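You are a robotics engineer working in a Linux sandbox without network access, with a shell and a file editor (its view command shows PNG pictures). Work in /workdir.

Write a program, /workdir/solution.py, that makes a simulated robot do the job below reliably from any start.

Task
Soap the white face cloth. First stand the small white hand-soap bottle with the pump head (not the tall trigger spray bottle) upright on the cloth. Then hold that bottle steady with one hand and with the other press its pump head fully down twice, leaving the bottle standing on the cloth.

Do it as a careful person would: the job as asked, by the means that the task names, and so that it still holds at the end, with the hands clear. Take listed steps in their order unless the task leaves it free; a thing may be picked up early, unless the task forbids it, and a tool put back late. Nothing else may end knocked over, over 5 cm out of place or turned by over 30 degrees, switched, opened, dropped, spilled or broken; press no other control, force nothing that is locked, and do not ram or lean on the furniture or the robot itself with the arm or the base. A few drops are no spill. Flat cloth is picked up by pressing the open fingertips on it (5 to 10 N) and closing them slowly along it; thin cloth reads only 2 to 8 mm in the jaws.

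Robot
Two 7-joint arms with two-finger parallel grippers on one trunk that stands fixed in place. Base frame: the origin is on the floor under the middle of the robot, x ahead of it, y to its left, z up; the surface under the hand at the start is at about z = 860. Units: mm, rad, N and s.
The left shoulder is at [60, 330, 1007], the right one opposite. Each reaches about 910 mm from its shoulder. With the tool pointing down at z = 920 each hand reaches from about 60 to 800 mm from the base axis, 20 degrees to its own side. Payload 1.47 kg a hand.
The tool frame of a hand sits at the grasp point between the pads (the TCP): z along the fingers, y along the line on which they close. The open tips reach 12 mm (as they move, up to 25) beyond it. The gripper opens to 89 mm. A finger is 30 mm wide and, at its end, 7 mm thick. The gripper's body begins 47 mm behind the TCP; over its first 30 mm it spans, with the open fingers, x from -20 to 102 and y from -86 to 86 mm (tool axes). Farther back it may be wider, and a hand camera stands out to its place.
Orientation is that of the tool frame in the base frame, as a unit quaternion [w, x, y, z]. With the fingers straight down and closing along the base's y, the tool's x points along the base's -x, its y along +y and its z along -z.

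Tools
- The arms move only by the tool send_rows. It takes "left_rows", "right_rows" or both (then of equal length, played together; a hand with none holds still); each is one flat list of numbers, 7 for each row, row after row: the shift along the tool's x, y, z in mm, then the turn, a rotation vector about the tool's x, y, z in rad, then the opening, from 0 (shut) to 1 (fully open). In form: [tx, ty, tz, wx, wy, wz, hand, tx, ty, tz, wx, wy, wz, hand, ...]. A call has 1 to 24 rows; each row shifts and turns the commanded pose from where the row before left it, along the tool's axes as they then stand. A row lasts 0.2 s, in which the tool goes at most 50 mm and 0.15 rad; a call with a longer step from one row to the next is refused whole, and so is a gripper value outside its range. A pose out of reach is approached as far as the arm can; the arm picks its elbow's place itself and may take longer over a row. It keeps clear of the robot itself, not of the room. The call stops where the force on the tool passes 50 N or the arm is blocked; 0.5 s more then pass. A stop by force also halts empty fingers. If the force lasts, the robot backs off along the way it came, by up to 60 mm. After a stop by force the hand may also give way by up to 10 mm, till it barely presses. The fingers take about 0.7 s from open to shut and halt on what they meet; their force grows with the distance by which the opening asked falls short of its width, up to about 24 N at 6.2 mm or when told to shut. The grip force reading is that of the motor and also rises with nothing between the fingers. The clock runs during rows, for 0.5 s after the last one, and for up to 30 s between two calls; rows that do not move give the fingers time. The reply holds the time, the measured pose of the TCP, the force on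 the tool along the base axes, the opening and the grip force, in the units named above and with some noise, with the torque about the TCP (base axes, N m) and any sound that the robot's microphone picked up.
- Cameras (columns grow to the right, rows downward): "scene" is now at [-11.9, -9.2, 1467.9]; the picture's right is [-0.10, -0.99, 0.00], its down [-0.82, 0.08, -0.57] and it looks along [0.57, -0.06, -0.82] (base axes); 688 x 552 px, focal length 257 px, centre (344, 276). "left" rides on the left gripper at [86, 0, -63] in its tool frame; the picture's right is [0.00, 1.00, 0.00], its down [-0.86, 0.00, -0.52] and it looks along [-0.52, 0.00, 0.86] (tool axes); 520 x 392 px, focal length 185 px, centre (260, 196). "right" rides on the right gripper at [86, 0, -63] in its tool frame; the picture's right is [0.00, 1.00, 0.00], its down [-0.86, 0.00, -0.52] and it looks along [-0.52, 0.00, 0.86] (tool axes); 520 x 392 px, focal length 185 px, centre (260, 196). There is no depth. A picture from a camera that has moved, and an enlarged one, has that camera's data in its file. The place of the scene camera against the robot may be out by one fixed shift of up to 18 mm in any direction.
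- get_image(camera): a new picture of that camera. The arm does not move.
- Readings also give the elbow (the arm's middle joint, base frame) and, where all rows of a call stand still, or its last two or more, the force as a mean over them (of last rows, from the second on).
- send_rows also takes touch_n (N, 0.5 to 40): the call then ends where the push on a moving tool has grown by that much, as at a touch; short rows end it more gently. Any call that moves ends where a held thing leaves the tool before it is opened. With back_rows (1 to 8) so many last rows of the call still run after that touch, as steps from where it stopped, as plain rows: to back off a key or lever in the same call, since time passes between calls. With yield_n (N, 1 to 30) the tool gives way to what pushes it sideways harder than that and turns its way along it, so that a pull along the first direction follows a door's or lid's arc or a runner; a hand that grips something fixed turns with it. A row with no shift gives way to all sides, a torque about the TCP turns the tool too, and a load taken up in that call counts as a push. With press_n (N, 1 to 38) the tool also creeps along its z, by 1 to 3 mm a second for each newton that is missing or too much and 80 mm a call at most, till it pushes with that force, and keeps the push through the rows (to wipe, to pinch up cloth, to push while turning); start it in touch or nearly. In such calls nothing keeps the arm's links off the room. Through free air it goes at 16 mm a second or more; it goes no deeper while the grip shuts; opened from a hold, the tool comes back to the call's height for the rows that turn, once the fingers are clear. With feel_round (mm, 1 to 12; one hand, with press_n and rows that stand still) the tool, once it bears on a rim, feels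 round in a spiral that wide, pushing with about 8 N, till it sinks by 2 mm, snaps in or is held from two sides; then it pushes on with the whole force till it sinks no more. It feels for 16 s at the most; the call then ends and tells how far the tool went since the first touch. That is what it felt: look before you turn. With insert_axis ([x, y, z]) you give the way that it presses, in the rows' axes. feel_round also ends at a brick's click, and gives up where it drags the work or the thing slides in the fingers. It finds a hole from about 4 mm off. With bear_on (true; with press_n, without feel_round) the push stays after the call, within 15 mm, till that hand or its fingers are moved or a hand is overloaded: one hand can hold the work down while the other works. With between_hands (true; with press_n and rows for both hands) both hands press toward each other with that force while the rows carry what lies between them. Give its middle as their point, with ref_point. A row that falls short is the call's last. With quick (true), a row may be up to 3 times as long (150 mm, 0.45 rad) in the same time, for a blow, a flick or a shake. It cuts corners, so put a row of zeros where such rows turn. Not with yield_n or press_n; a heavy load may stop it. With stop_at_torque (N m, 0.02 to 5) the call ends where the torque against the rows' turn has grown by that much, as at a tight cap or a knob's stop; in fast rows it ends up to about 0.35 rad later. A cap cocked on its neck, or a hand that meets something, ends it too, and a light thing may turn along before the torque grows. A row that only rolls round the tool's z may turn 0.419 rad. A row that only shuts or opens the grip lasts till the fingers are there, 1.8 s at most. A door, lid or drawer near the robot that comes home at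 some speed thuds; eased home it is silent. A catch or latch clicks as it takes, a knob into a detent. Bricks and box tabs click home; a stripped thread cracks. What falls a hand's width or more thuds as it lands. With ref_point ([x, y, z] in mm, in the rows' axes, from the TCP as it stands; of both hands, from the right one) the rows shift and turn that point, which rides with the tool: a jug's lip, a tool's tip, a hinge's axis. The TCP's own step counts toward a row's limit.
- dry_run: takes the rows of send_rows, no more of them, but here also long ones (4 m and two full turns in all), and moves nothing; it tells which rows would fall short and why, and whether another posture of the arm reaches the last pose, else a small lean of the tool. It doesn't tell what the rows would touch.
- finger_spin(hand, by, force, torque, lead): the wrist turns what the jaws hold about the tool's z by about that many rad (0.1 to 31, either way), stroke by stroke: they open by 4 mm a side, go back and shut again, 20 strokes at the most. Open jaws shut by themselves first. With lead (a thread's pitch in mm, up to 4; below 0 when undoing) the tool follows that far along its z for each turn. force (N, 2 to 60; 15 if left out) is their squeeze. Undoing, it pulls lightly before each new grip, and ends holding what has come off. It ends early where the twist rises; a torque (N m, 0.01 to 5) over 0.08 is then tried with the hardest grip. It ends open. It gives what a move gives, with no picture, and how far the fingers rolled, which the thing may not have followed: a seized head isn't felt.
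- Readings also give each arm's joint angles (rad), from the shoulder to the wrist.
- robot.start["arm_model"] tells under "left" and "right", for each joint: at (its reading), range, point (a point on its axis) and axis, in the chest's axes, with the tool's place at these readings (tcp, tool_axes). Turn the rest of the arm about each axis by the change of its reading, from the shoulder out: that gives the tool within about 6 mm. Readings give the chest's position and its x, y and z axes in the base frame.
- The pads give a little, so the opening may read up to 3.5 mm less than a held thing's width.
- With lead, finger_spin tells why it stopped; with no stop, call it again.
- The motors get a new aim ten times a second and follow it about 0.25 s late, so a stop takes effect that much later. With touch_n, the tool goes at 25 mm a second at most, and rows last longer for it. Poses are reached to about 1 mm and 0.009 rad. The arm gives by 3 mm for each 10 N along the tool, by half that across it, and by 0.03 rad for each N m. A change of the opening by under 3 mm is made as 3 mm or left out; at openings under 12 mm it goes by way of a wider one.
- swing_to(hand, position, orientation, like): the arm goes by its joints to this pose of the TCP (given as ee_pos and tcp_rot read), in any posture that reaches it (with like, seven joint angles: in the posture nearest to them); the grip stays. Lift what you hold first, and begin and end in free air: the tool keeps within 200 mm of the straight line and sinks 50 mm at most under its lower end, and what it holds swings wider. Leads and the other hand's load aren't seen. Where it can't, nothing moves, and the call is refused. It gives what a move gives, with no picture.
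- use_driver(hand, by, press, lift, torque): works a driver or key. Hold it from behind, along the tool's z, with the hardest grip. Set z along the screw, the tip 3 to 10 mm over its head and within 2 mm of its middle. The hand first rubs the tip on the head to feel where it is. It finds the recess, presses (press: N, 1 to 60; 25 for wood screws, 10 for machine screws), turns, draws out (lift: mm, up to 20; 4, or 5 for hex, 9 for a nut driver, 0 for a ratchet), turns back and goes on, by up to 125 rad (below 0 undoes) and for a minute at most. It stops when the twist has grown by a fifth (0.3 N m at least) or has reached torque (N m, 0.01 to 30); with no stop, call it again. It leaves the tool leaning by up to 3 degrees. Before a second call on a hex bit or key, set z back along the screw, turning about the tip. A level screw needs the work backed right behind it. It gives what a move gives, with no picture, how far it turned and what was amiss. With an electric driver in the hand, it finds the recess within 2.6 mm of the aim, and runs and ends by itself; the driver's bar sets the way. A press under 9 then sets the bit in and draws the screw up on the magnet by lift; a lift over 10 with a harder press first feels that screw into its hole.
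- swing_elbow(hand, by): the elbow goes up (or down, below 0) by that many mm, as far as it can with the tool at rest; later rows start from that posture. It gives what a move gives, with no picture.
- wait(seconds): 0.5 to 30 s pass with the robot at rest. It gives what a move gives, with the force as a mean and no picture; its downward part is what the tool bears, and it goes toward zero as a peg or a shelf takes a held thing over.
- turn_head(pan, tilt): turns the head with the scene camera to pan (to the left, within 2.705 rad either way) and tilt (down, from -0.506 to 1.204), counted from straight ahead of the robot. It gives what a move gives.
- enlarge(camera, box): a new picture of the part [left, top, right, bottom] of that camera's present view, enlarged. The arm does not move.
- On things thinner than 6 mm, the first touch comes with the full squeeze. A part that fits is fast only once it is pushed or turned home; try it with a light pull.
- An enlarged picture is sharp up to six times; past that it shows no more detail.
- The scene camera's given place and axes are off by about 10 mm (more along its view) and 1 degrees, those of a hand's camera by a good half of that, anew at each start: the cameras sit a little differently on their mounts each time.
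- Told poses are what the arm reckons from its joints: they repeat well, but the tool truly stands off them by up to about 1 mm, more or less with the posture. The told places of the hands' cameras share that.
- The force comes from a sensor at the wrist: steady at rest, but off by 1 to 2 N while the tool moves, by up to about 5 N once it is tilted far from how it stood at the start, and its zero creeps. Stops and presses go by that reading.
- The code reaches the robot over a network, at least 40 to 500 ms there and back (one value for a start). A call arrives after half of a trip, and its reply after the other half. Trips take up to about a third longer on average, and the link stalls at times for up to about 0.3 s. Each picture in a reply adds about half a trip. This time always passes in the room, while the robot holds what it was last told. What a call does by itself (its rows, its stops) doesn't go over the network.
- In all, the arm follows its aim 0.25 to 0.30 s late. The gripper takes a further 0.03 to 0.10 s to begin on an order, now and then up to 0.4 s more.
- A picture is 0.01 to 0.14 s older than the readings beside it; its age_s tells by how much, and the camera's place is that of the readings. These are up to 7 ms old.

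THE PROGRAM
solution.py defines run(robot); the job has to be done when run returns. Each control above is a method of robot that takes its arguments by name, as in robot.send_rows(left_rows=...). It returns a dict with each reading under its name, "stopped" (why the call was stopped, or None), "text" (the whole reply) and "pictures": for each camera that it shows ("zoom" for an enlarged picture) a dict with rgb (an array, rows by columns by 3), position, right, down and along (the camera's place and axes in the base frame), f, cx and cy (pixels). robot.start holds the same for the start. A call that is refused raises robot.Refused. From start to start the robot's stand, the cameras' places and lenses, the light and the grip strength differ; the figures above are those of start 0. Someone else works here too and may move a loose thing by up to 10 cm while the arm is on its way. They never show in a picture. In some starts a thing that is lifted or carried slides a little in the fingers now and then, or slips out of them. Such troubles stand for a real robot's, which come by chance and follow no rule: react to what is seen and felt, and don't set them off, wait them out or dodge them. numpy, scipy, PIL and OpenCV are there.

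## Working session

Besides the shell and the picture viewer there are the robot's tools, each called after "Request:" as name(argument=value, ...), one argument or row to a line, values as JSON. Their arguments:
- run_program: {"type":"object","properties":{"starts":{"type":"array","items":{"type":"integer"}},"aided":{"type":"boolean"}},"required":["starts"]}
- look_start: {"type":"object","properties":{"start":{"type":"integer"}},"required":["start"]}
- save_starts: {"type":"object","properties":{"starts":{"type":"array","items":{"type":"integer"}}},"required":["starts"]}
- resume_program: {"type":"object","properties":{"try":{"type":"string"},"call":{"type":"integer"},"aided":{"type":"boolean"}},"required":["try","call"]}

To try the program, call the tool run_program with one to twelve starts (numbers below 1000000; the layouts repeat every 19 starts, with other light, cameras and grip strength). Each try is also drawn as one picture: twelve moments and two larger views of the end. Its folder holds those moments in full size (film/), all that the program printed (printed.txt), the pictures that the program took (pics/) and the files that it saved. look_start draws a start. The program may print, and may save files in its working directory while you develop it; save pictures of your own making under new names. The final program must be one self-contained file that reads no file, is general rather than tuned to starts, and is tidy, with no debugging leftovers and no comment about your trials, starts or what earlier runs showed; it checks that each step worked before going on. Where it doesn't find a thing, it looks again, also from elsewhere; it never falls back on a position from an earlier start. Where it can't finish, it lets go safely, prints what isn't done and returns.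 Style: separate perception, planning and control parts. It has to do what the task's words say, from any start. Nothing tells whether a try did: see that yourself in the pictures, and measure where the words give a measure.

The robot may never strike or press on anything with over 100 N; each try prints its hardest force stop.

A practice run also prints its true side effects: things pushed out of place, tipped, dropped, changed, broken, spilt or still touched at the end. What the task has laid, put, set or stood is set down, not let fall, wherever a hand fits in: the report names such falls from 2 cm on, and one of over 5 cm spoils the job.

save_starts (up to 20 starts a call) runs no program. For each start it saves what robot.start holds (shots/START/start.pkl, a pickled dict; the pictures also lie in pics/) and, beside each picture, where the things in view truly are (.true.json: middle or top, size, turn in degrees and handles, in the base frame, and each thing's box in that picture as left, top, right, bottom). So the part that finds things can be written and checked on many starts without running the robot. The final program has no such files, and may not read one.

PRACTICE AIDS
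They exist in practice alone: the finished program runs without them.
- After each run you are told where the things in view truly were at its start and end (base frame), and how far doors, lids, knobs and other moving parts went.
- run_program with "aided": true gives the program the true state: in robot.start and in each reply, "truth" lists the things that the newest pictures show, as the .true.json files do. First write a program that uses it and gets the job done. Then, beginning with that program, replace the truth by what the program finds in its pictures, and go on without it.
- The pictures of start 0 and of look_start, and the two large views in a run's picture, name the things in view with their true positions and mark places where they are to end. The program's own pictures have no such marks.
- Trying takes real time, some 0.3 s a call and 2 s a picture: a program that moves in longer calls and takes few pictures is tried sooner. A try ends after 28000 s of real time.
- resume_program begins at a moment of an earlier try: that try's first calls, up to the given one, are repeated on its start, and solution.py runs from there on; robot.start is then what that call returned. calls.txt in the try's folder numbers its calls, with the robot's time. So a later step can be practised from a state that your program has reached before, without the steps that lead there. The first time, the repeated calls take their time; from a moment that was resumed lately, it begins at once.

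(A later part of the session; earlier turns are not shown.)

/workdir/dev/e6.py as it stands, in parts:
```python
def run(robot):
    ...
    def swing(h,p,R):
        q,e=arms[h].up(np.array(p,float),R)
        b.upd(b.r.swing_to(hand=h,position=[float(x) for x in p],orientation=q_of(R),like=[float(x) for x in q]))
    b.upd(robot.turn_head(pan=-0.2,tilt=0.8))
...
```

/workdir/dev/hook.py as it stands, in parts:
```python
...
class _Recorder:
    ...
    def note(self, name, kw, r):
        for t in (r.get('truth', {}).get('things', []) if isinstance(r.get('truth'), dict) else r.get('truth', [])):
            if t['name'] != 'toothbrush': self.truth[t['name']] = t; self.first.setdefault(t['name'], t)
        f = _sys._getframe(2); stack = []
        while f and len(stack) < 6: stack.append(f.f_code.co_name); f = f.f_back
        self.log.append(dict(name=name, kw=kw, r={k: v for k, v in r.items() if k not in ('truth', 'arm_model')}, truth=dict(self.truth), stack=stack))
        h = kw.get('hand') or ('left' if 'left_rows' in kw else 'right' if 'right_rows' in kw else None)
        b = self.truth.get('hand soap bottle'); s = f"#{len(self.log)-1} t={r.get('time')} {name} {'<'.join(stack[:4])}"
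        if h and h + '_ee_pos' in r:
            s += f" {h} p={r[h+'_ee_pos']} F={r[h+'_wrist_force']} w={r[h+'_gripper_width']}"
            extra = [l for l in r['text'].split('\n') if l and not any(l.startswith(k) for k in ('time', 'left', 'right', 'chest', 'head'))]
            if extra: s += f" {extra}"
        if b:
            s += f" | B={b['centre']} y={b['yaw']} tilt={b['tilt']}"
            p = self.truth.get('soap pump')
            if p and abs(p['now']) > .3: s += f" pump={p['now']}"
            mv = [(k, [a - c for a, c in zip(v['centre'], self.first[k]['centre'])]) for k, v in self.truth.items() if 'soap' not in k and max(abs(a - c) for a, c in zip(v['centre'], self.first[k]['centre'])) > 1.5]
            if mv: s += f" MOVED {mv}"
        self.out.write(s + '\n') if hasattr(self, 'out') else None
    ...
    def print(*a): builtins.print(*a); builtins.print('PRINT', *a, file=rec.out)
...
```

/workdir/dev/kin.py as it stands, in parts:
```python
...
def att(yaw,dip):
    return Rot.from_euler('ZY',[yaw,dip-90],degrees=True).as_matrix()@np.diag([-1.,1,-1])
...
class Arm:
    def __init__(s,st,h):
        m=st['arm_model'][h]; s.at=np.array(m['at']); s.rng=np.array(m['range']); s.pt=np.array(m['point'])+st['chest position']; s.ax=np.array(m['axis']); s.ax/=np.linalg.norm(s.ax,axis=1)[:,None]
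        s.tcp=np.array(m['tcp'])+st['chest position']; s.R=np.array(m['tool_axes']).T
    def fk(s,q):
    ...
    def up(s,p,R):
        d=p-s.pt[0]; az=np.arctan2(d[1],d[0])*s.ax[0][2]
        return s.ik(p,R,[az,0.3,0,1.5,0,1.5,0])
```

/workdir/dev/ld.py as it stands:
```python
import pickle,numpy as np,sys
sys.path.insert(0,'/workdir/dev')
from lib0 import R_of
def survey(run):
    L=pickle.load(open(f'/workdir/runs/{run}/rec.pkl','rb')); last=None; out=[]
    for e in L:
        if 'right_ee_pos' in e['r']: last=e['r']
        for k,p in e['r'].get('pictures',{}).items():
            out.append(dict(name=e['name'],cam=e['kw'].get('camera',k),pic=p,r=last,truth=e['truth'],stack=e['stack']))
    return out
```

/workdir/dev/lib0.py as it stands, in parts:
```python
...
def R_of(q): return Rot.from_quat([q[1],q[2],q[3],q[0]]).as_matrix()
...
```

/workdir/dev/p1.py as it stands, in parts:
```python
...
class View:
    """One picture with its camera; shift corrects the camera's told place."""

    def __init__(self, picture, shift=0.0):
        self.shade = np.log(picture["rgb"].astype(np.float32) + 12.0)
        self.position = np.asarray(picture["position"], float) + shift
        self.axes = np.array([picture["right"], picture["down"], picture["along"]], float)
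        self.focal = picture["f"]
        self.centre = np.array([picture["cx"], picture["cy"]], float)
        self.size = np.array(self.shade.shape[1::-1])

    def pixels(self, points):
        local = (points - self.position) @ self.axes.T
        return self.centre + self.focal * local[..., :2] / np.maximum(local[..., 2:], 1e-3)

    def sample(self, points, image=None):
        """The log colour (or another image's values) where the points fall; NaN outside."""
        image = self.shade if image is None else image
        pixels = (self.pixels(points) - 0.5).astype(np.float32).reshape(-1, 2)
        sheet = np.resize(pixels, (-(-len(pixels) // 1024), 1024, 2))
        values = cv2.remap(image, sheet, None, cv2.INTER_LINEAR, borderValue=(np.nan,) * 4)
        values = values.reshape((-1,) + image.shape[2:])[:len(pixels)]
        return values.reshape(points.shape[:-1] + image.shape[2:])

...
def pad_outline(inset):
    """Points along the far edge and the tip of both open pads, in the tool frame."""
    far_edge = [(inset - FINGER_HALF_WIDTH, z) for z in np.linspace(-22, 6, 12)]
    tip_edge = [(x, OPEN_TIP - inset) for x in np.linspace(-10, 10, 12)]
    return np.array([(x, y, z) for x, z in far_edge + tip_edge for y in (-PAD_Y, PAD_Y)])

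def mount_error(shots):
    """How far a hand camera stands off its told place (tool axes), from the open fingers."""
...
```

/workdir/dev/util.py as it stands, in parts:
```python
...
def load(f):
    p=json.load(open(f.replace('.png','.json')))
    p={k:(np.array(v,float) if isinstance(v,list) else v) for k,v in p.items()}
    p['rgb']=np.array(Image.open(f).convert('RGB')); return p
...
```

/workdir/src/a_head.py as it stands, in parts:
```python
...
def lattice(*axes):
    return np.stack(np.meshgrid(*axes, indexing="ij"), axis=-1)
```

View /workdir/pics/z.png

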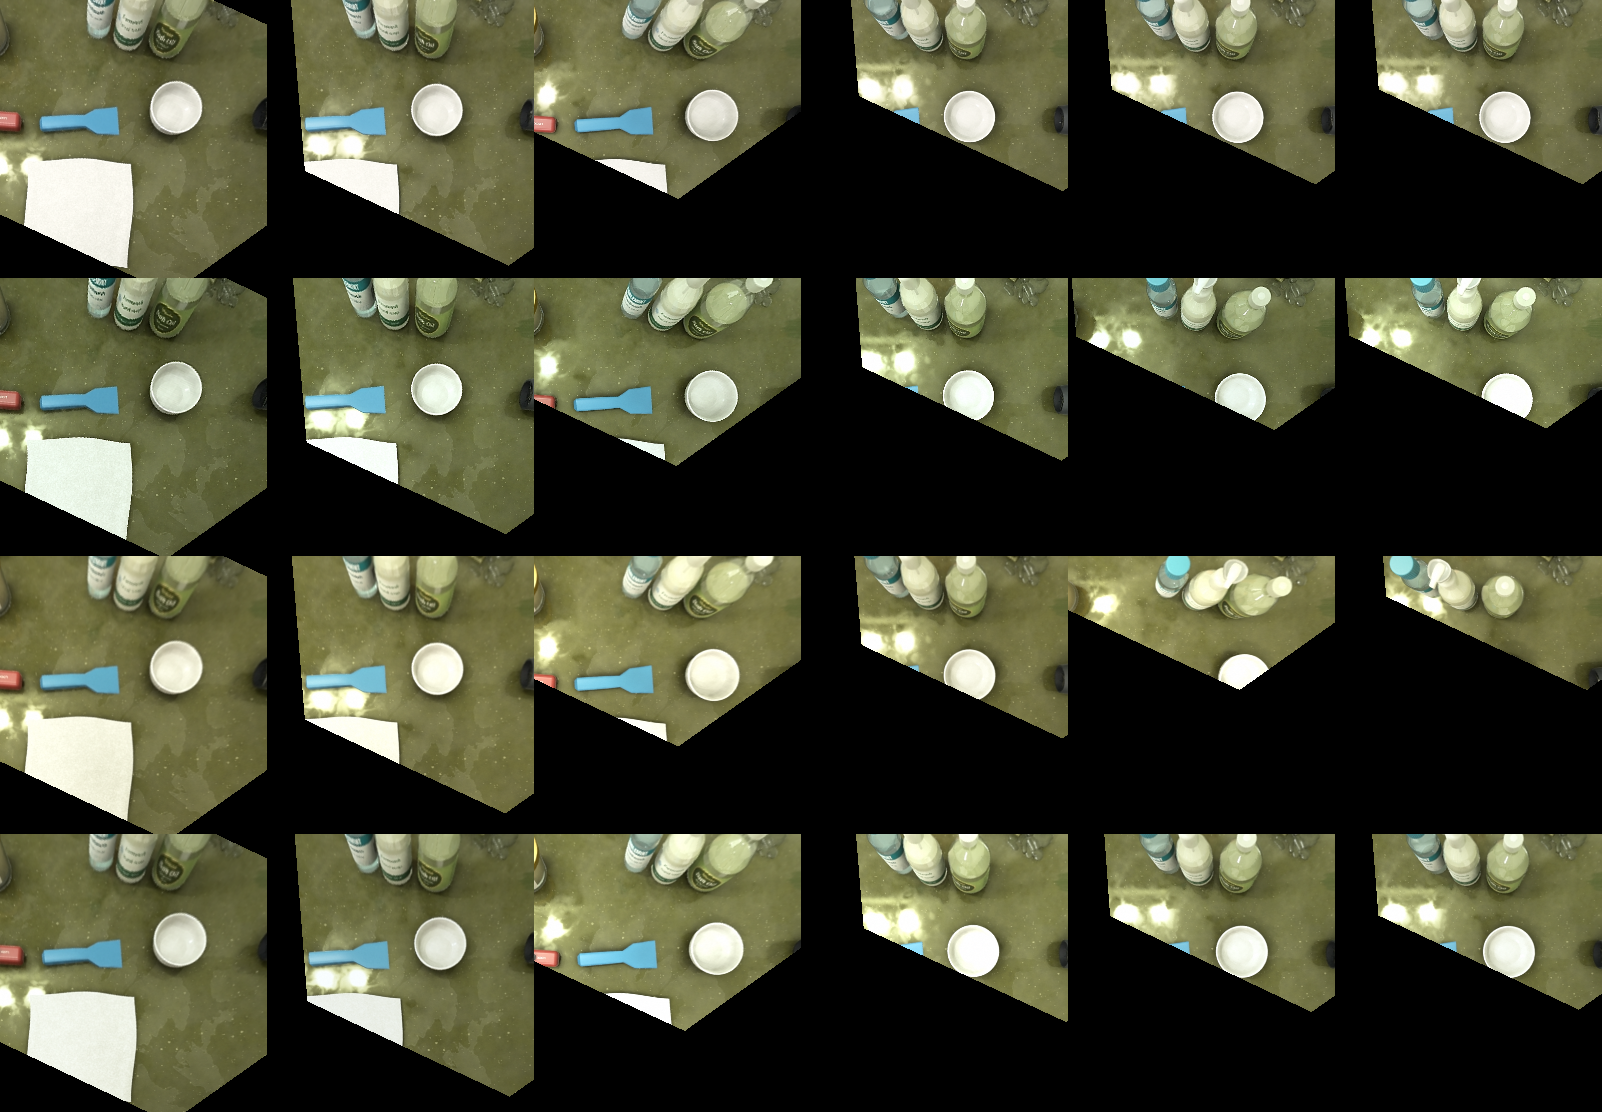

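```bash
cd /workdir; python3 - <<'E'
import pickle,sys,numpy as np
sys.path.insert(0,'dev')
from kin import *
np.set_printoptions(precision=2,suppress=True,linewidth=200)
L=pickle.load(open('runs/008_start3/rec.pkl','rb'))
for e in L:
    if e['name']=='send_rows': print(e['r']['right_ee_pos'],e['r']['stopped'],[l for l in e['r']['text'].split('\n') if not l.startswith(('time','left_','right_','chest','head'))])
st=pickle.load(open('shots/3/start.pkl','rb')); A=Arm(st,'right'); print(A.rng)
for yaw,dip in((-180,120),(-180,110),(-150,120)):
  for c in ((300,-82),(330,-282),(450,-450),(600,-200),(700,-450),(750,-300),(750,-100)):
    R=att(yaw,dip); p=np.array([*c,1200.])-R@[86,0,-63]; q,e=A.up(p,R); print(yaw,dip,c,p,q,round(e,1),R@[-.52,0,.86])
E
```

```text
[497.6, -316.4, 1152.6] None ["right joints allow a turn about the tool's z of: [6.283, -0.349]"]
[546.2, -443.6, 1153.1] None ["right joints allow a turn about the tool's z of: [5.934, 0.0]"]
[665.8, -271.2, 1152.7] None ["right joints allow a turn about the tool's z of: [5.76, -0.524]"]
[680.3, -482.3, 1153.5] None ["right joints allow a turn about the tool's z of: [6.109, -0.175]"]
[692.7, -456.7, 1153.0] None ['right hand out of reach, approached as far as the arm can: row 1 (row 1: the arm is stretched; short by 8.0 mm and 0.0 rad)', "right joints allow a turn about the tool's z of: [6.109, -0.175]"]
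[692.8, -456.5, 1152.9] None ['right hand out of reach, approached as far as the arm can: row 1 (row 1: the arm is stretched; short by 37.0 mm and 0.0 rad)', "right joints allow a turn about the tool's z of: [6.109, -0.175]"]
[694.8, -344.7, 1129.6] None ["right joints allow a turn about the tool's z of: [6.109, -0.524]"]
[[-3.05  3.05]
 [-2.02  2.06]
 [-3.05  3.05]
 [-0.05  3.16]
 [-3.05  3.05]
 [-1.66  3.11]
 [-3.05  3.05]]
-180 120 (300, -82) [ 257.02  -82.   1102.44] [ 1.25 -0.76  0.    2.41 -0.51  1.34  1.33] 0.0 [-0.02 -0.   -1.  ]
-180 120 (330, -282) [ 287.02 -282.   1102.44] [ 0.35 -1.32  0.02  2.67 -0.17  1.3   0.37] 0.0 [-0.02 -0.   -1.  ]
-180 120 (450, -450) [ 407.02 -450.   1102.44] [-0.45 -0.76 -0.    2.47  0.27  0.97 -0.55] 0.0 [-0.02 -0.   -1.  ]
-180 120 (600, -200) [ 557.02 -200.   1102.44] [ 0.31 -0.25  0.    2.11 -0.21  0.79  0.42] 0.0 [-0.02 -0.   -1.  ]
-180 120 (700, -450) [ 657.02 -450.   1102.44] [-0.23  0.07  0.    1.77  0.16  0.8  -0.31] 0.0 [-0.02 -0.   -1.  ]
-180 120 (750, -300) [ 707.02 -300.   1102.44] [ 0.05  0.19 -0.    1.62 -0.04  0.81  0.07] 0.0 [-0.02 -0.   -1.  ]
-180 120 (750, -100) [ 707.02 -100.   1102.44] [ 0.39  0.37 -0.    1.37 -0.24  0.93  0.49] 0.0 [-0.02 -0.   -1.  ]
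-180 110 (300, -82) [ 240.73  -82.   1111.39] [ 1.18 -0.72  0.    2.3  -0.33  1.43  1.21] 0.0 [-0.19 -0.   -0.99]
-180 110 (330, -282) [ 270.73 -282.   1111.39] [ 0.33 -1.19  0.01  2.53 -0.1   1.47  0.33] 0.0 [-0.19 -0.   -0.99]
-180 110 (450, -450) [ 390.73 -450.   1111.39] [-0.44 -0.69 -0.    2.33  0.16  1.19 -0.47] 0.0 [-0.19 -0.   -0.99]
-180 110 (600, -200) [ 540.73 -200.   1111.39] [ 0.31 -0.2   0.    1.95 -0.12  1.06  0.35] 0.0 [-0.19 -0.   -0.99]
-180 110 (700, -450) [ 640.73 -450.   1111.39] [-0.23  0.13  0.    1.59  0.09  1.09 -0.26] 0.0 [-0.19 -0.   -0.99]
-180 110 (750, -300) [ 690.73 -300.   1111.39] [ 0.05  0.26 -0.    1.41 -0.02  1.12  0.06] 0.0 [-0.19 -0.   -0.99]
-180 110 (750, -100) [ 690.73 -100.   1111.39] [ 0.39  0.46 -0.    1.12 -0.14  1.24  0.42] 0.0 [-0.19 -0.   -0.99]
-150 120 (300, -82) [ 262.78 -103.49 1102.44] [ 0.99 -1.01  0.    2.59 -0.25  1.1   0.53] 0.0 [-0.02 -0.01 -1.  ]
-150 120 (330, -282) [ 292.78 -303.49 1102.44] [-0.16 -1.25 -0.03  2.64  0.31  1.35 -0.7 ] 0.0 [-0.02 -0.01 -1.  ]
-150 120 (450, -450) [ 412.78 -471.49 1102.44] [-0.65 -0.54 -0.    2.28  0.51  1.23 -1.3 ] 0.0 [-0.02 -0.01 -1.  ]
-150 120 (600, -200) [ 562.78 -221.49 1102.44] [ 0.15 -0.24 -0.    2.09  0.25  0.81 -0.5 ] 0.0 [-0.02 -0.01 -1.  ]
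-150 120 (700, -450) [ 662.78 -471.49 1102.44] [-0.36  0.21  0.    1.54  0.45  1.08 -1.04] 0.0 [-0.02 -0.01 -1.  ]
-150 120 (750, -300) [ 712.78 -321.49 1102.44] [-0.07  0.27  0.    1.49  0.35  0.97 -0.73] 0.0 [-0.02 -0.01 -1.  ]
-150 120 (750, -100) [ 712.78 -121.49 1102.44] [ 0.28  0.34  0.    1.41  0.16  0.89 -0.32] 0.0 [-0.02 -0.01 -1.  ]
```

```bash
cd /workdir; cat > dev/t8.py <<'E'
import sys,pickle,time; sys.path.insert(0,'dev')
exec(open('dev/p1.py').read())
from ld import *
from PIL import Image
np.set_printoptions(precision=1,suppress=True,linewidth=200)
rowsI=[]
for s in (2,5,11,18):
    P=survey(f'008_start{s}')
    def shot(q,h): return (View(q['pic']),np.array(q['r'][h+'_ee_pos']),R_of(q['r'][h+'_tcp_rot']))
    err,a=mount_error([shot(q,'right') for q in P if q['cam']=='right' and q['name']!='enlarge'])
    V=[View(q['pic'],R_of(q['r']['right_tcp_rot'])@err) for q in P if q['name']=='enlarge'][:6]
    f=np.array(P[-1]['truth']['hand soap bottle']['centre'],float)-[0,0,64]
    G=lattice(f[0]+np.arange(70,-230,-1.),f[1]+np.arange(160,-240,-1.),[860.])[:,:,0]
    v=V[3]; I=v.sample(G); I=I-np.nanmedian(I,(0,1)); I=np.nan_to_num(I).astype(np.float32)
    I=cv2.medianBlur(cv2.medianBlur(I,5),5)
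    g=np.sqrt(sum(ndimage.gaussian_gradient_magnitude(I[...,c],1.2)**2 for c in range(3))/3)
    ch=[I.mean(2)/1.0+.5,(I[...,0]-I[...,1])/.4+.5,(I[...,1]-I[...,2])/.8+.5,g/.05]
    rowsI.append(np.hstack([(np.clip(c,0,1)*255).astype(np.uint8) for c in ch]))
Image.fromarray(np.vstack(rowsI)).save('pics/z.png')
E
python3 dev/t8.py
```

```text
(no output)
```

View /workdir/pics/z.png

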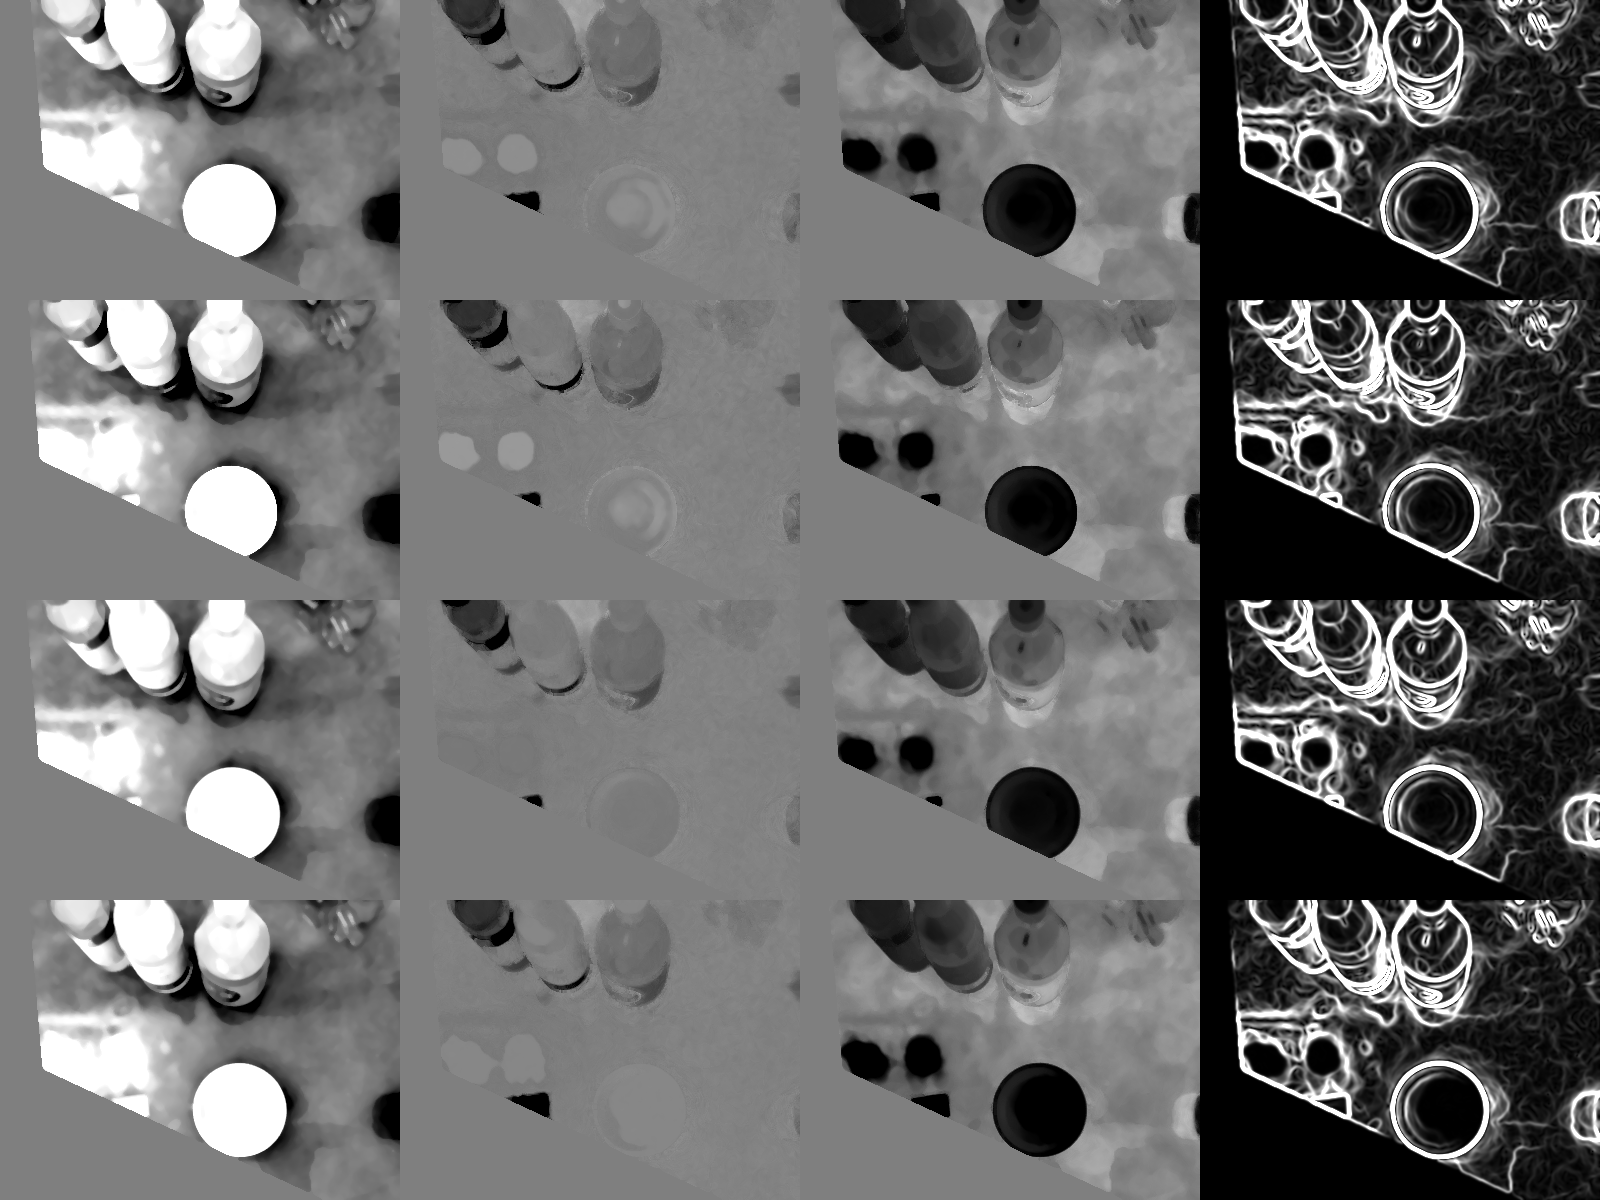

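```bash
cd /workdir; cat > src/a_head.py <<'E'
"""Stand the hand-soap bottle on the face cloth, hold it there and press its pump twice.

Lengths are in mm, forces in N and angles in degrees (joint and head angles in rad).
"""
from typing import NamedTuple

import cv2
import numpy as np
from scipy import ndimage, sparse
from scipy.sparse import csgraph
from scipy.spatial.transform import Rotation

UP = np.array([0.0, 0.0, 1.0])
COUNTER_Z = 860.0

# The things. The bottle's heights count from its foot.
CLOTH_SIDE = 185.0
CLOTH_THICKNESS = 4.5
BODY_RADIUS = 26.0
BAND = (13.0, 25.0)
LABEL_TOP = 60.0
COLLAR_RADIUS = 11.5
COLLAR = (103.0, 122.0)
HEAD_RADIUS = 12.0
HEAD_TOP = 150.0
SPOUT_LENGTH = 21.0
PUMP_STROKE = 9.0

# The gripper, in its tool frame.
FULL_OPENING = 88.8
FINGER_HALF_WIDTH = 15.0
OPEN_TIP = 12.0
SHUT_TIP = 25.0
HAND_CAMERA = np.array([86.0, 0.0, -63.0])


class Setback(Exception):
    """A step did not have the result that the next one needs."""


def unit(vector):
    return vector / np.linalg.norm(vector, axis=-1, keepdims=True)


def apart(first, second):
    """The horizontal distance between points."""
    return np.linalg.norm((first - second)[..., :2], axis=-1)


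def at_height(point, z):
    return np.array([point[0], point[1], z])


def heading(vector):
    return np.degrees(np.arctan2(vector[1], vector[0]))


def direction(angle):
    angle = np.radians(angle)
    return np.stack([np.cos(angle), np.sin(angle), np.zeros_like(angle)], axis=-1)


def lattice(*axes):
    return np.stack(np.meshgrid(*axes, indexing="ij"), axis=-1)


def ramp(value, zero, one):
    return np.clip((value - zero) / (one - zero), 0.0, 1.0)


def climb(score, start, spans, steps=5, rounds=1):
    """The best trial, and its score, from ever finer grids of trials around start."""
    best, spans = np.array(start, float), np.array(spans, float)
    for _ in range(rounds):
        offsets = lattice(*[np.linspace(-span, span, steps if span else 1) for span in spans])
        trials = best + offsets.reshape(-1, len(spans))
        batches = np.array_split(trials, len(trials) // 10000 + 1)
        scores = np.concatenate([score(batch) for batch in batches])
        best, spans = trials[np.argmax(scores)], spans * 0.55
    return best, float(scores.max())


E
cat > src/b_perception.py <<'E'
# ---------------------------------------------------------------------------- perception

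class View:
    """One picture with its camera; shift corrects the camera's told place."""

    def __init__(self, picture, shift=0.0):
        self.shade = np.log(picture["rgb"].astype(np.float32) + 12.0)
        self.position = np.asarray(picture["position"], float) + shift
        self.axes = np.array([picture["right"], picture["down"], picture["along"]], float)
        self.focal = picture["f"]
        self.centre = np.array([picture["cx"], picture["cy"]], float)
        self.size = np.array(self.shade.shape[1::-1])

    def pixels(self, points):
        local = (points - self.position) @ self.axes.T
        return self.centre + self.focal * local[..., :2] / np.maximum(local[..., 2:], 1.0)

    def sample(self, points, image=None):
        """The log colour, or another image's value, where the points fall; NaN outside."""
        image = self.shade if image is None else image
        pixels = (self.pixels(points) - 0.5).astype(np.float32).reshape(-1, 2)
        sheet = np.resize(pixels, (len(pixels) // 1024 + 1, 1024, 2))
        values = cv2.remap(image, sheet, None, cv2.INTER_LINEAR, borderValue=(np.nan,) * 4)
        values = values.reshape((-1,) + image.shape[2:])[:len(pixels)]
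        return values.reshape(points.shape[:-1] + image.shape[2:])

    def box_around(self, point, radius):
        """The part of the picture that shows a ball of this radius about the point."""
        half_height = self.focal * radius / np.linalg.norm(point - self.position)
        half = self.size / 2 * min(1.0, 2 * half_height / self.size[1])
        middle = np.clip(self.pixels(point), half, self.size - half)
        return [int(value) for value in (*(middle - half), *(middle + half))]


def pad_outline(inset):
    """Points along the far edge and the tip of both open pads, in the tool frame."""
    far_edge = [(inset - FINGER_HALF_WIDTH, z) for z in np.linspace(-22, 6, 12)]
    tip_edge = [(x, OPEN_TIP - inset) for x in np.linspace(-10, 10, 12)]
    sides = (-FULL_OPENING / 2, FULL_OPENING / 2)
    return np.array([(x, y, z) for x, z in far_edge + tip_edge for y in sides])


def mount_error(shots):
    """How far a hand camera sits off its told place (tool axes), from its open black fingers."""
    def contrast(errors, gap):
        total = 0.0
        for view, tcp, axes in shots:
            inner, outer = (view.sample(tcp + (pad_outline(inset) - errors[:, None]) @ axes.T)
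                            for inset in (gap, -gap))
            step = np.tanh(2 * np.abs(outer - inner).mean(-1))
            brightness = np.maximum(inner.mean(-1) - np.log(90), 0)
            blotches = np.abs(inner - inner.mean(1, keepdims=True)).mean(-1)
            total = total + np.nan_to_num(step - brightness - blotches).mean(1)
        return total / len(shots)

    error, _ = climb(lambda trials: contrast(trials, 4.0), [0, 0, 0], [20, 20, 20], steps=17)
    error, _ = climb(lambda trials: contrast(trials, 2.5), error, [4, 4, 4], rounds=2)
    error, score = climb(lambda trials: contrast(trials, 1.2), error, [2, 2, 2], rounds=4)
    dbg('mount', error, score)
    return error if score > 0.3 else np.zeros(3)


class Cloth(NamedTuple):
    centre: np.ndarray
    turn: float

    def margin(self, points):
        """How far inside the cloth's edge the points lie."""
        sides = direction(np.array([self.turn, self.turn + 90]))
        return CLOTH_SIDE / 2 - np.abs((points - self.centre) @ sides.T).max(-1)

    def ground_z(self, point):
        return COUNTER_Z + CLOTH_THICKNESS * (self.margin(point) > 0)


def find_cloth(views, middle, reach):
    """The white square within reach of middle, or None."""
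    def squareness(trials, gap):
        outward = direction(trials[:, 2, None] + [0, 90, 180, 270])[:, :, None]
        along = np.cross(UP, outward) * np.linspace(-60, 60, 5)[:, None]
        centres = np.insert(trials[:, :2], 2, COUNTER_Z + CLOTH_THICKNESS, axis=1)[:, None, None]
        best = 0.0
        for view in views:
            inner, outer, core = (view.sample(centres + along + outward * distance).min(-1)
                                  for distance in (CLOTH_SIDE / 2 - gap, CLOTH_SIDE / 2 + gap, 35))
            best = np.fmax(best, np.tanh(np.minimum(inner, core) - outer))
        return best.mean((1, 2))

    def best_turn(places):
        turns = np.arange(0, 90, 15.0)
        return np.max([squareness(np.insert(places, 2, turn, axis=1), 18) for turn in turns], axis=0)

    place, _ = climb(best_turn, middle[:2], [reach, reach], steps=int(reach / 8))
    fit, _ = climb(lambda trials: squareness(trials, 14), [*place, 0], [16, 16, 45], steps=15)
    fit, score = climb(lambda trials: squareness(trials, 8), fit, [6, 6, 6], rounds=3)
    dbg('cloth', fit, score)
    return Cloth(at_height(fit, COUNTER_Z + CLOTH_THICKNESS), fit[2]) if score > 0.55 else None


class BottleTrials:
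    """Supposed poses of the bottle as one view sees them.

    A pose is the foot's x, y and z, then how far the head leans over in x and y.
    """

    def __init__(self, view, poses):
        self.view = view
        self.feet = poses[:, :3]
        self.axis = unit(np.insert(poses[:, 3:], 2, HEAD_TOP, axis=1))
        sight = view.position - self.feet
        sight = sight - (sight * self.axis).sum(1, keepdims=True) * self.axis
        self.range = np.linalg.norm(sight, axis=1)
        self.front = unit(sight)
        self.side = np.cross(self.axis, self.front)

    def colours(self, radius, angle, height):
        """The colours at points about the axis, with angle 0 toward the camera."""
        radius, angle, height = (a[..., None] for a in np.broadcast_arrays(radius, angle, height))
        angle = np.radians(angle)
        outward = np.cos(angle) * self.front[:, None] + np.sin(angle) * self.side[:, None]
        return self.view.sample(self.feet[:, None] + radius * outward + height * self.axis[:, None])

    def face(self, radius, heights, spread=45, count=5):
        angle, height = lattice(np.linspace(-spread, spread, count), heights).reshape(-1, 2).T
        return self.colours(radius, angle, height)

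    def flanks(self, radius, heights, outset):
        side, height = lattice([-1.0, 1.0], heights).reshape(-1, 2).T
        tangent = np.degrees(np.arccos(np.minimum(radius / self.range, 1.0)))
        return self.colours(radius + outset, tangent[:, None] * side, height)

    def body_edges(self, gap):
        """Up to 1 where the band's borders and the body's flanks lie on edges."""
        def border(white_height, green_height):
            white, green = (self.face(BODY_RADIUS, [height], 57, 11)
                            for height in (white_height, green_height))
            return np.nan_to_num(np.tanh(1.2 * (white - green).mean(-1))).mean(1)

        (low, high), rise = BAND, 1.5 * gap
        heights = np.linspace(10, LABEL_TOP, 12)
        flanks = edge_strength(*(self.flanks(BODY_RADIUS, heights, outset) for outset in (-gap, gap)))
        return (border(low - rise, low + rise) + border(high + rise, high - rise) + 2 * flanks) / 4

    def pump_edges(self, gap):
        """Up to 1 where the collar's flanks and the head's far rim lie on edges."""
        heights, angles = np.linspace(*COLLAR, 6), np.linspace(80, 280, 12)
        collar = (self.flanks(COLLAR_RADIUS, heights, outset) for outset in (-gap, gap))
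        head = (self.colours(HEAD_RADIUS + outset, angles, HEAD_TOP - 1) for outset in (-gap, gap))
        return (edge_strength(*collar) + edge_strength(*head)) / 2

    def likeness(self):
        """Up to 1 for a pale body with a dark green band, under a white collar and head."""
        label = self.face(BODY_RADIUS, [33, 44, 55], count=3)
        white = label.mean(1)
        band = self.face(BODY_RADIUS, [np.mean(BAND)]).mean(1) - white
        hem = self.face(BODY_RADIUS, [BAND[0] - 5]).mean(1) - white
        shoulder = self.face(BODY_RADIUS - 2, [LABEL_TOP + 12], 30, 3)
        collar = self.face(COLLAR_RADIUS, [np.mean(COLLAR)], 17, 2)
        pale = np.concatenate([label, shoulder, collar], axis=1) - white[:, None]
        head = self.face(0.0, [HEAD_TOP], count=1)[:, 0] - white
        tests = [
            ramp(band.mean(1), -0.2, -0.5),
            ramp(band[:, 1] - band[:, 0], -0.02, 0.08),
            ramp(band[:, 1] - band[:, 2], -0.04, 0.06),
            ramp((hem - band).mean(1), 0.05, 0.25),
            ramp(np.abs(pale).mean((1, 2)), 0.3, 0.15),
            ramp(np.ptp(pale, axis=2).max(1), 0.4, 0.2),
            ramp(np.ptp(white, axis=1), 0.6, 0.4),
            ramp(head.mean(1), -0.7, -0.4),
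        ]
        return np.nan_to_num(np.prod(tests, axis=0))


def edge_strength(inner, outer):
    return np.nan_to_num(np.tanh(2 * np.abs(inner - outer).mean(-1))).mean(1)


def find_bottle(view, near, reach, cell=2.0):
    """The foot of the soap bottle if it stands upright within reach of near, else None."""
    def score(poses, gap):
        scores = BottleTrials(view, poses).likeness()
        likely = scores > 0
        scores[likely] *= BottleTrials(view, poses[likely]).body_edges(gap)
        return scores

    pose, _ = climb(lambda poses: score(poses, 3.0), [*near, 0, 0], [reach, reach, 0, 0, 0],
                    steps=int(2 * reach / cell) + 1)
    pose, best = climb(lambda poses: score(poses, 1.5), pose, [cell, cell, 0, 0, 0], rounds=4)
    dbg('bottle', pose, best)
    return pose[:3] if best > 0.3 else None


def bottle_axis(view, foot):
    """The direction of the bottle's axis, from a close view."""
    def score(poses, gap):
        return BottleTrials(view, poses).pump_edges(gap) - np.linalg.norm(poses[:, 3:], axis=1) / 150

    pose, _ = climb(lambda poses: score(poses, 2.5), [*foot, 0, 0], [0, 0, 0, 30, 30], steps=31)
    pose, _ = climb(lambda poses: score(poses, 1.5), pose, [0, 0, 0, 2, 2], rounds=2)
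    dbg('lean', pose[3:], _)
    return unit(at_height(pose[3:], HEAD_TOP))


def sag(view, foot):
    """How far below foot a held bottle hangs; None if it is not seen there."""
    def score(poses, gap):
        return BottleTrials(view, poses).body_edges(gap)

    pose, _ = climb(lambda poses: score(poses, 2.5), [*foot, 0, 0], [0, 0, 45, 0, 0], steps=61)
    pose, best = climb(lambda poses: score(poses, 1.5), pose, [0, 0, 1.5, 0, 0], rounds=2)
    dbg('sag', foot[2] - pose[2], best)
    return foot[2] - pose[2] if best > 0.3 else None


def spout_heading(sightings):
    return 153.0


def bare_counter(view, ground):
    """An image that is 1 where the view shows the colour that most of the ground has."""
    tint = cv2.medianBlur(cv2.GaussianBlur(view.shade, (0, 0), 1.0), 5)
    tint -= np.nanmedian(view.sample(ground, tint), axis=(0, 1))
    red, green, blue = np.moveaxis(tint, -1, 0)
    bare = ((np.abs(red - green) < 0.028) & (green - blue > -0.17) & (green - blue < 0.25)
            & (green > -0.7) & (green < 0.33)).astype(np.uint8)
    for operation, size in ((cv2.MORPH_CLOSE, 5), (cv2.MORPH_OPEN, 13)):
        disc = cv2.getStructuringElement(cv2.MORPH_ELLIPSE, (size, size))
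        bare = cv2.morphologyEx(bare, operation, disc)
    return bare.astype(np.float32)


class CounterMap:
    """Which space over the counter is free: where some view looks through onto bare counter."""

    CELL = 2.0
    BORDER = 200.0

    def __init__(self, views, foot, cloth):
        low = np.minimum(foot, cloth.centre) - self.BORDER
        high = np.maximum(foot, cloth.centre) + self.BORDER
        spans = (np.arange(low[axis], high[axis], self.CELL) for axis in (0, 1))
        self.ground = lattice(*spans, [COUNTER_Z])[:, :, 0]
        self.sights = [(view, bare_counter(view, self.ground)) for view in views]
        self.known_free = (apart(self.ground, foot) < BODY_RADIUS + 5) | (cloth.margin(self.ground) > -12)

    def free_at(self, height):
        seen = [view.sample(self.ground + height * UP, bare) > 0.5 for view, bare in self.sights]
        return np.any(seen, axis=0) | self.known_free

    def clearance(self, height):
        """The room around the bottle's body with its foot this far over each cell."""
        free = self.free_at(height - 12) & self.free_at(height + 14)
        return ndimage.distance_transform_edt(free) * self.CELL - BODY_RADIUS

    def cell_of(self, point):
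        return int(np.argmin(apart(self.ground, point)))


E
cat > src/c_planning.py <<'E'
# ------------------------------------------------------------------------------ planning

CARRY_HEIGHTS = (17.0, 42.0)
OVERHEAD_CARRY = 180.0
ROUTE_STEP = 5.0
SURVEY_HEIGHT = 350.0


class Pose(NamedTuple):
    tcp: np.ndarray
    axes: np.ndarray

    def backed(self, distance):
        return Pose(self.tcp - distance * self.axes[:, 2], self.axes)

    def raised(self, height):
        return Pose(self.tcp + height * UP, self.axes)


def attitude(yaw, dip):
    """Tool axes with the fingers dip degrees below the heading yaw, the camera under them."""
    return Rotation.from_euler("ZY", [yaw, dip - 90], degrees=True).as_matrix() @ np.diag([-1.0, 1, -1])


class ArmModel:
    """The kinematics of one arm, for choosing postures that keep its links off the counter."""

    def __init__(self, start, side):
        model, chest = start["arm_model"][side], np.array(start["chest position"])
        chest_axes = np.array(start["chest axes"])
        self.angles, self.limits = np.array(model["at"]), np.array(model["range"])
        self.points = chest + np.array(model["point"]) @ chest_axes
        self.hinges = unit(np.array(model["axis"]) @ chest_axes)
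        self.tool = Pose(chest + np.array(model["tcp"]) @ chest_axes,
                         (np.array(model["tool_axes"]) @ chest_axes).T)

    def bearing(self, point):
        """The heading from the shoulder to a point."""
        return heading(point - self.points[0])

    def forward(self, angles):
        """The tool's pose at these joint angles, and its Jacobian."""
        turn, shift, points, hinges = np.eye(3), np.zeros(3), [], []
        for point, hinge, change in zip(self.points, self.hinges, angles - self.angles):
            points.append(turn @ point + shift)
            hinges.append(turn @ hinge)
            turn = turn @ Rotation.from_rotvec(hinge * change).as_matrix()
            shift = points[-1] - turn @ point
        tcp = turn @ self.tool.tcp + shift
        jacobian = np.hstack([np.cross(hinges, tcp - np.array(points)), hinges]).T
        return Pose(tcp, turn @ self.tool.axes), jacobian

    def elbow_up(self, pose):
        """Joint angles that reach the pose with the elbow on top."""
        angles = np.array([np.radians(self.bearing(pose.tcp)) * self.hinges[0, 2], 0.3, 0, 1.5, 0, 1.5, 0])
        weights = np.array([1, 1, 1, 200, 200, 200.0])
        for _ in range(80):
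            now, jacobian = self.forward(angles)
            turn = Rotation.from_matrix(pose.axes @ now.axes.T).as_rotvec()
            error, jacobian = weights * np.r_[pose.tcp - now.tcp, turn], weights[:, None] * jacobian
            step = jacobian.T @ np.linalg.solve(jacobian @ jacobian.T + 100 * np.eye(6), error)
            step -= 0.3 * angles[2] * (np.eye(7) - np.linalg.pinv(jacobian) @ jacobian)[:, 2]
            angles += step * 0.4 / max(0.4, np.abs(step).max())
            angles[:6] = np.clip(angles[:6], *self.limits[:6].T)
        angles[6] = (angles[6] + np.pi) % (2 * np.pi) - np.pi
        return angles


def rest_pose(side):
    """High and to the side, out of the scene camera's way."""
    sign = 1 if side == "left" else -1
    return Pose(np.array([400.0, 400.0 * sign, COUNTER_Z + 350]), attitude(-25, 65))


def overhead_pose(point):
    """The hand camera looks straight down on the point."""
    axes = attitude(180, 120)
    return Pose(at_height(point, COUNTER_Z + SURVEY_HEIGHT) - axes @ HAND_CAMERA, axes)


def survey_points(foot, cloth):
    """Places on both sides of the way, ending near the bottle."""
    way = at_height(cloth.centre - foot, 0)
    length = np.linalg.norm(way)
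    back, aside = way / length, np.cross(UP, way / length)
    distances = np.linspace(max(length - 60, 160), 55, 3)
    return [foot + distance * back + side * 100 * aside
            for distance, sides in zip(distances, ((1, -1), (-1, 1), (1, -1))) for side in sides]


def collar_grip(foot, axis, yaw):
    """The fingertips on the collar, the slimmest part, leaning in from above."""
    return Pose(foot + (COLLAR[0] + 3) * axis, attitude(yaw, 70)).backed(SHUT_TIP)


def body_grip(foot, yaw):
    """The pads round the body from the side, well under the pump."""
    return Pose(foot + (LABEL_TOP - 6) * UP, attitude(yaw, 40)).backed(8)


def pump_touch(foot, yaw):
    """The shut fingertips on top of the pump head."""
    return Pose(foot + HEAD_TOP * UP, attitude(yaw, 90)).backed(SHUT_TIP)


def pick_yaw(spout, bearing):
    """In line with the spout as far as the wrist allows, so that the fingers pass beside it."""
    options = bearing - np.arange(15, 80)
    return options[np.argmin(np.abs(np.sin(np.radians(options - spout))))]


def spout_turn(spout, away):
    """The clockwise turn, within the wrist's range, that points the spout nearest to away."""
    options = -np.arange(0, 200, 5.0)
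    return options[np.argmax(np.cos(np.radians(spout + options - away)) + options / 600)]


def cheapest_path(cost, start, goal):
    """The flat indices of the cheapest chain of cells from start to goal."""
    index = np.arange(cost.size).reshape(cost.shape)
    inner = index[2:-2, 2:-2].ravel()
    moves = ((0, 1), (1, 0), (1, 1), (1, -1), (1, 2), (2, 1), (1, -2), (2, -1))
    sources = np.tile(inner, len(moves))
    targets = np.concatenate([inner + row * cost.shape[1] + column for row, column in moves])
    lengths = np.repeat(np.linalg.norm(moves, axis=1), len(inner))
    weights = lengths * (cost.flat[sources] + cost.flat[targets])
    graph = sparse.csr_matrix((weights, (sources, targets)), shape=(cost.size, cost.size))
    _, before = csgraph.dijkstra(graph, directed=False, indices=goal, return_predecessors=True)
    path = [start]
    while path[-1] != goal:
        path.append(before[path[-1]])
    return np.array(path)


def evenly_spaced(points):
    run = np.r_[0, np.cumsum(np.linalg.norm(np.diff(points, axis=0), axis=1))]
    stations = np.linspace(0, run[-1], int(run[-1] / ROUTE_STEP) + 2)
    return np.column_stack([np.interp(stations, run, values) for values in points.T])


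def plan_route(counter, foot, cloth):
    """The foot's way to the cloth: around things and as low as it is free, so a slip is harmless."""
    cells = counter.ground.reshape(-1, 3)
    for height in CARRY_HEIGHTS:
        room = counter.clearance(height)
        cost = 1 + (np.maximum(20 - room, 0) / 8) ** 2 + np.maximum(2 - room, 0) ** 2 * 20
        path = cheapest_path(cost, counter.cell_of(foot), counter.cell_of(cloth.centre))
        under_way = path[apart(cells[path], foot) > BODY_RADIUS]
        dbg('route', height, room.flat[under_way].min(), len(path))
        if np.all(room.flat[under_way] > -4):
            smooth = ndimage.gaussian_filter1d(cells[path], 2, axis=0, mode="nearest")
            return evenly_spaced(smooth) + height * UP
    return evenly_spaced(np.array([at_height(end, COUNTER_Z + OVERHEAD_CARRY) for end in (foot, cloth.centre)]))


E
cat > dev/t9.py <<'E'
import sys,pickle,time; sys.path.insert(0,'dev')
for f in 'a_head b_perception c_planning'.split(): exec(open(f'src/{f}.py').read())
from ld import *
from PIL import Image
np.set_printoptions(precision=1,suppress=True,linewidth=200)
D=[]
def dbg(*a): D.append(a)
for s in (2,5,9,10,11,12,13,14,15,16,17,18):
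    P=pickle.load(open(f'runs/006_start{s}/pics.pkl','rb')); seen=set(); row=[s]
    def shot(q,h): return (View(q['pic']),np.array(q['r'][h+'_ee_pos']),R_of(q['r'][h+'_tcp_rot']))
    err={'right':mount_error([shot(q,'right') for q in P if q['tag'] in('park','look')])}
    for q in P:
        h=q['cam']; tag=q['tag']
        if tag in seen and tag not in('slid',): continue
        seen.add(tag)
        v=View(q['pic'],R_of(q['r'][h+'_tcp_rot'])@err[h] if h in err else 0)
        t=q['truth']['hand soap bottle']; f=np.array(t['centre'],float)-[0,0,64]; t0=time.time()
        if tag in('survey','placed'):
            c=find_cloth([v],np.array([500,0,860.]),650); row+=[tag,D[-1][1]-[*q['truth']['face cloth']['centre'][:2],0],round(D[-1][2],2),'%.1fs'%(time.time()-t0)]
        if tag=='pre':
            g=find_bottle(v,f,60); bottle_axis(v,g); row+=['pre',g-f,'lean',D[-1][1],round(D[-1][2],2)]
        if tag in('gripped','carry','slid'):
            row+=[tag,'%.1f'%sag(v,f),round(D[-1][2],2)]
    print(*row)
E
python3 dev/t9.py
```

```text
2 survey [ 3.4  8.2 -2.8] 0.86 0.5s pre [0.8 1.8 0. ] lean [-0.6 -1. ] 0.9 gripped 0.4 0.62 carry -0.4 0.74 placed [ 5.8  6.9 -0.4] 0.79 0.4s
5 survey [11.9 -5.9 -5.1] 0.84 0.4s pre [0.5 1.4 0. ] lean [0. 0.] 0.9 gripped 0.3 0.75 carry 1.1 0.84 slid -1.1 0.86 placed [12.6 -7.9 -3.9] 0.79 0.5s
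9 survey [24.4  0.3 -2.1] 0.86 0.4s pre [-0.4 -1.9  0. ] lean [0. 1.] 0.94 gripped 0.4 0.68 carry 0.1 0.59 placed [23.5  0.  -2.6] 0.78 0.4s
10 survey [  4.9 -15.1  -3. ] 0.85 0.5s pre [ 1. -3.  0.] lean [ 4. -1.] 0.89 gripped -3.3 0.66 carry -2.6 0.52 placed [  5.1 -14.9  -3. ] 0.76 0.5s
11 survey [-9.4 13.4 -2.1] 0.87 0.5s pre [-1.  -0.3  0. ] lean [ 2.5 -1. ] 0.83 gripped 0.3 0.76 carry 1.5 0.73 placed [-8.5 15.1 -1.3] 0.8 0.4s
12 survey [ 0.3 12.2 -2.3] 0.83 0.5s pre [0.2 1.2 0. ] lean [ 0.  -0.6] 0.84 gripped 0.3 0.73 carry 1.5 0.78 placed [ 0.  9. -3.] 0.78 0.5s
13 survey [-11.9  -4.   -3.4] 0.86 0.4s pre [ 1.7 -0.2  0. ] lean [ 1.1 -0.6] 0.94 gripped -2.2 0.84 carry -1.5 0.81 slid -2.2 0.81 slid -2.2 0.81 slid -1.9 0.81 slid -2.2 0.8 slid -2.2 0.74 placed [-13.4  -5.8   0.5] 0.82 0.5s
14 survey [ 19.5 -15.3  -1.4] 0.76 0.4s pre [-2.5  0.4  0. ] lean [-1.6  1.6] 0.9 gripped 3.3 0.8 carry 4.1 0.75 placed [ 19.5 -15.5  -1.4] 0.68 0.4s
15 survey [  9.6 -29.7  -2.1] 0.89 0.4s pre [-0.5 -0.6  0. ] lean [1. 0.] 0.93 gripped 1.1 0.84 carry 2.2 0.85 placed [  9.8 -29.6  -1.8] 0.83 0.4s
16 survey [  3.7 -30.3  -5.1] 0.55 0.4s pre [-0.3  1.   0. ] lean [-0.6 -0.4] 0.93 gripped 0.8 0.82 carry 1.5 0.83 placed [  4.4 -29.7  -4.7] 0.51 0.3s
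17 survey [-22.1  17.8   0.9] 0.85 0.6s pre [-1.  -0.7  0. ] lean [-1.   1.6] 0.95 gripped -1.2 0.83 carry 0.0 0.77 slid -0.4 0.73 placed [-20.6  18.5   2.1] 0.81 0.6sTraceback (most recent call last):
  File "/workdir/dev/t9.py", line 23, in <module>
    row+=[tag,'%.1f'%sag(v,f),round(D[-1][2],2)]
              ~~~~~~^~~~~~~~~
TypeError: must be real number, not NoneType
```

```bash
cd /workdir; python3 - <<'E'
import re
p='src/b_perception.py'; s=open(p).read()
old=s[s.index('def sag('):s.index('def spout_heading')]
new='''def sag(view, foot):
    """How far below foot a held bottle hangs; None if it is not seen there."""
    shifts = np.array([direction(heading(foot - view.position) + 90), -UP])

    def score(trials, gap):
        return BottleTrials(view, np.pad(foot + trials @ shifts, ((0, 0), (0, 2)))).body_edges(gap)

    fit, _ = climb(lambda trials: score(trials, 2.5), [0, 0], [8, 40], steps=33)
    fit, best = climb(lambda trials: score(trials, 1.5), fit, [1, 2], rounds=3)
    dbg('sag', fit, best)
    return fit[1] if best > 0.3 else None


'''
s=s.replace(old,new)
s=s.replace("fit, score = climb(lambda trials: squareness(trials, 8), fit, [6, 6, 6], rounds=3)","fit, score = climb(lambda trials: squareness(trials, 14), fit, [6, 6, 6], rounds=3)")
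open(p,'w').write(s)
E
cat > dev/t10.py <<'E'
import sys,pickle,time; sys.path.insert(0,'dev')
for f in 'a_head b_perception c_planning'.split(): exec(open(f'src/{f}.py').read())
from ld import *
from PIL import Image
np.set_printoptions(precision=1,suppress=True,linewidth=200)
D=[]
def dbg(*a): D.append(a)
out=[]
for s in (14,16):
    P=pickle.load(open(f'runs/006_start{s}/pics.pkl','rb'))
    q=[q for q in P if q['tag']=='survey'][0]; v=View(q['pic']); c=find_cloth([v],np.array([500,0,860.]),650); print(D[-1])
    out.append(q['pic']['rgb'])
    # best rival with the cloth painted out
for s in range(19):
    st=pickle.load(open(f'shots/{s}/start.pkl','rb')); p=dict(st['pictures']['scene']); v=View(p); c=find_cloth([v],np.array([500,0,860.]),650); a=D[-1]
    im=p['rgb'].copy(); X=at_height(a[1],864)+np.array([[1,1,0],[1,-1,0],[-1,-1,0],[-1,1,0]])*125
    cv2.fillPoly(im,[v.pixels(X).astype(np.int32)],(90,90,50)); p['rgb']=im; find_cloth([View(p)],np.array([500,0,860.]),650); print(s,a[1],round(a[2],2),'rival',D[-1][1],round(D[-1][2],2))
Image.fromarray(np.hstack(out)).save('pics/z.png')
E
python3 dev/t10.py
```

```text
('cloth', array([ 406.4, -194.1,   -2.1]), 0.8473933935165405)
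('cloth', array([ 343.4, -264.4,   -3. ]), 0.8449206352233887)
0 [ 347.6 -198.7   -0.9] 0.83 rival [1002.1  158.6   -0.9] 0.44
1 [ 330.4 -279.9   -0.9] 0.86 rival [763.  -21.1 -45. ] 0.41
2 [ 387.9 -177.2    3.4] 0.84 rival [ 642.4 -639.5    3. ] 0.44
3 [ 451.2 -295.3   -0.9] 0.86 rival [1081.8  -22.2   18.8] 0.48
4 [ 338.4 -257.8   -0.7] 0.83 rival [ 140.9 -422.8   38.6] 0.48
5 [403.4 -92.7  -2.3] 0.84 rival [1062.1  327.3   -5.5] 0.43
6 [ 451.2 -125.4    0. ] 0.84 rival [ 863.  -640.6   15.1] 0.52
7 [ 330.9 -181.7   -3.9] 0.84 rival [ 565.  -647.     1.6] 0.46
8 [ 327.2 -274.6   -4.8] 0.8 rival [989.2  39.5  -3. ] 0.48
9 [ 405.  -181.     6.4] 0.84 rival [876.1  72.   35.6] 0.43
10 [ 442.8 -298.    -1.7] 0.85 rival [952.7   6.2 -42.7] 0.42
11 [ 319.  -205.8   -5.5] 0.85 rival [  15.6 -356.6   35.6] 0.43
12 [390.2 -71.5  -1.4] 0.82 rival [1057.7  160.2    6.4] 0.49
13 [ 426.2 -129.5   -4.2] 0.85 rival [1013.1  210.3    0.9] 0.49
14 [ 404.  -195.6   -3. ] 0.85 rival [962.5 188.1 -10.6] 0.44
15 [ 432.7 -299.6   -6.4] 0.88 rival [842.9 -40.5  38.6] 0.43
16 [ 346.9 -263.    -3. ] 0.85 rival [1050.6  -27.    -9.4] 0.44
17 [367.9 -63.4  -3. ] 0.85 rival [906.5 358.9 -22.7] 0.48
18 [ 462.9 -126.8   -0.9] 0.85 rival [863.  127.7   7.2] 0.48
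```

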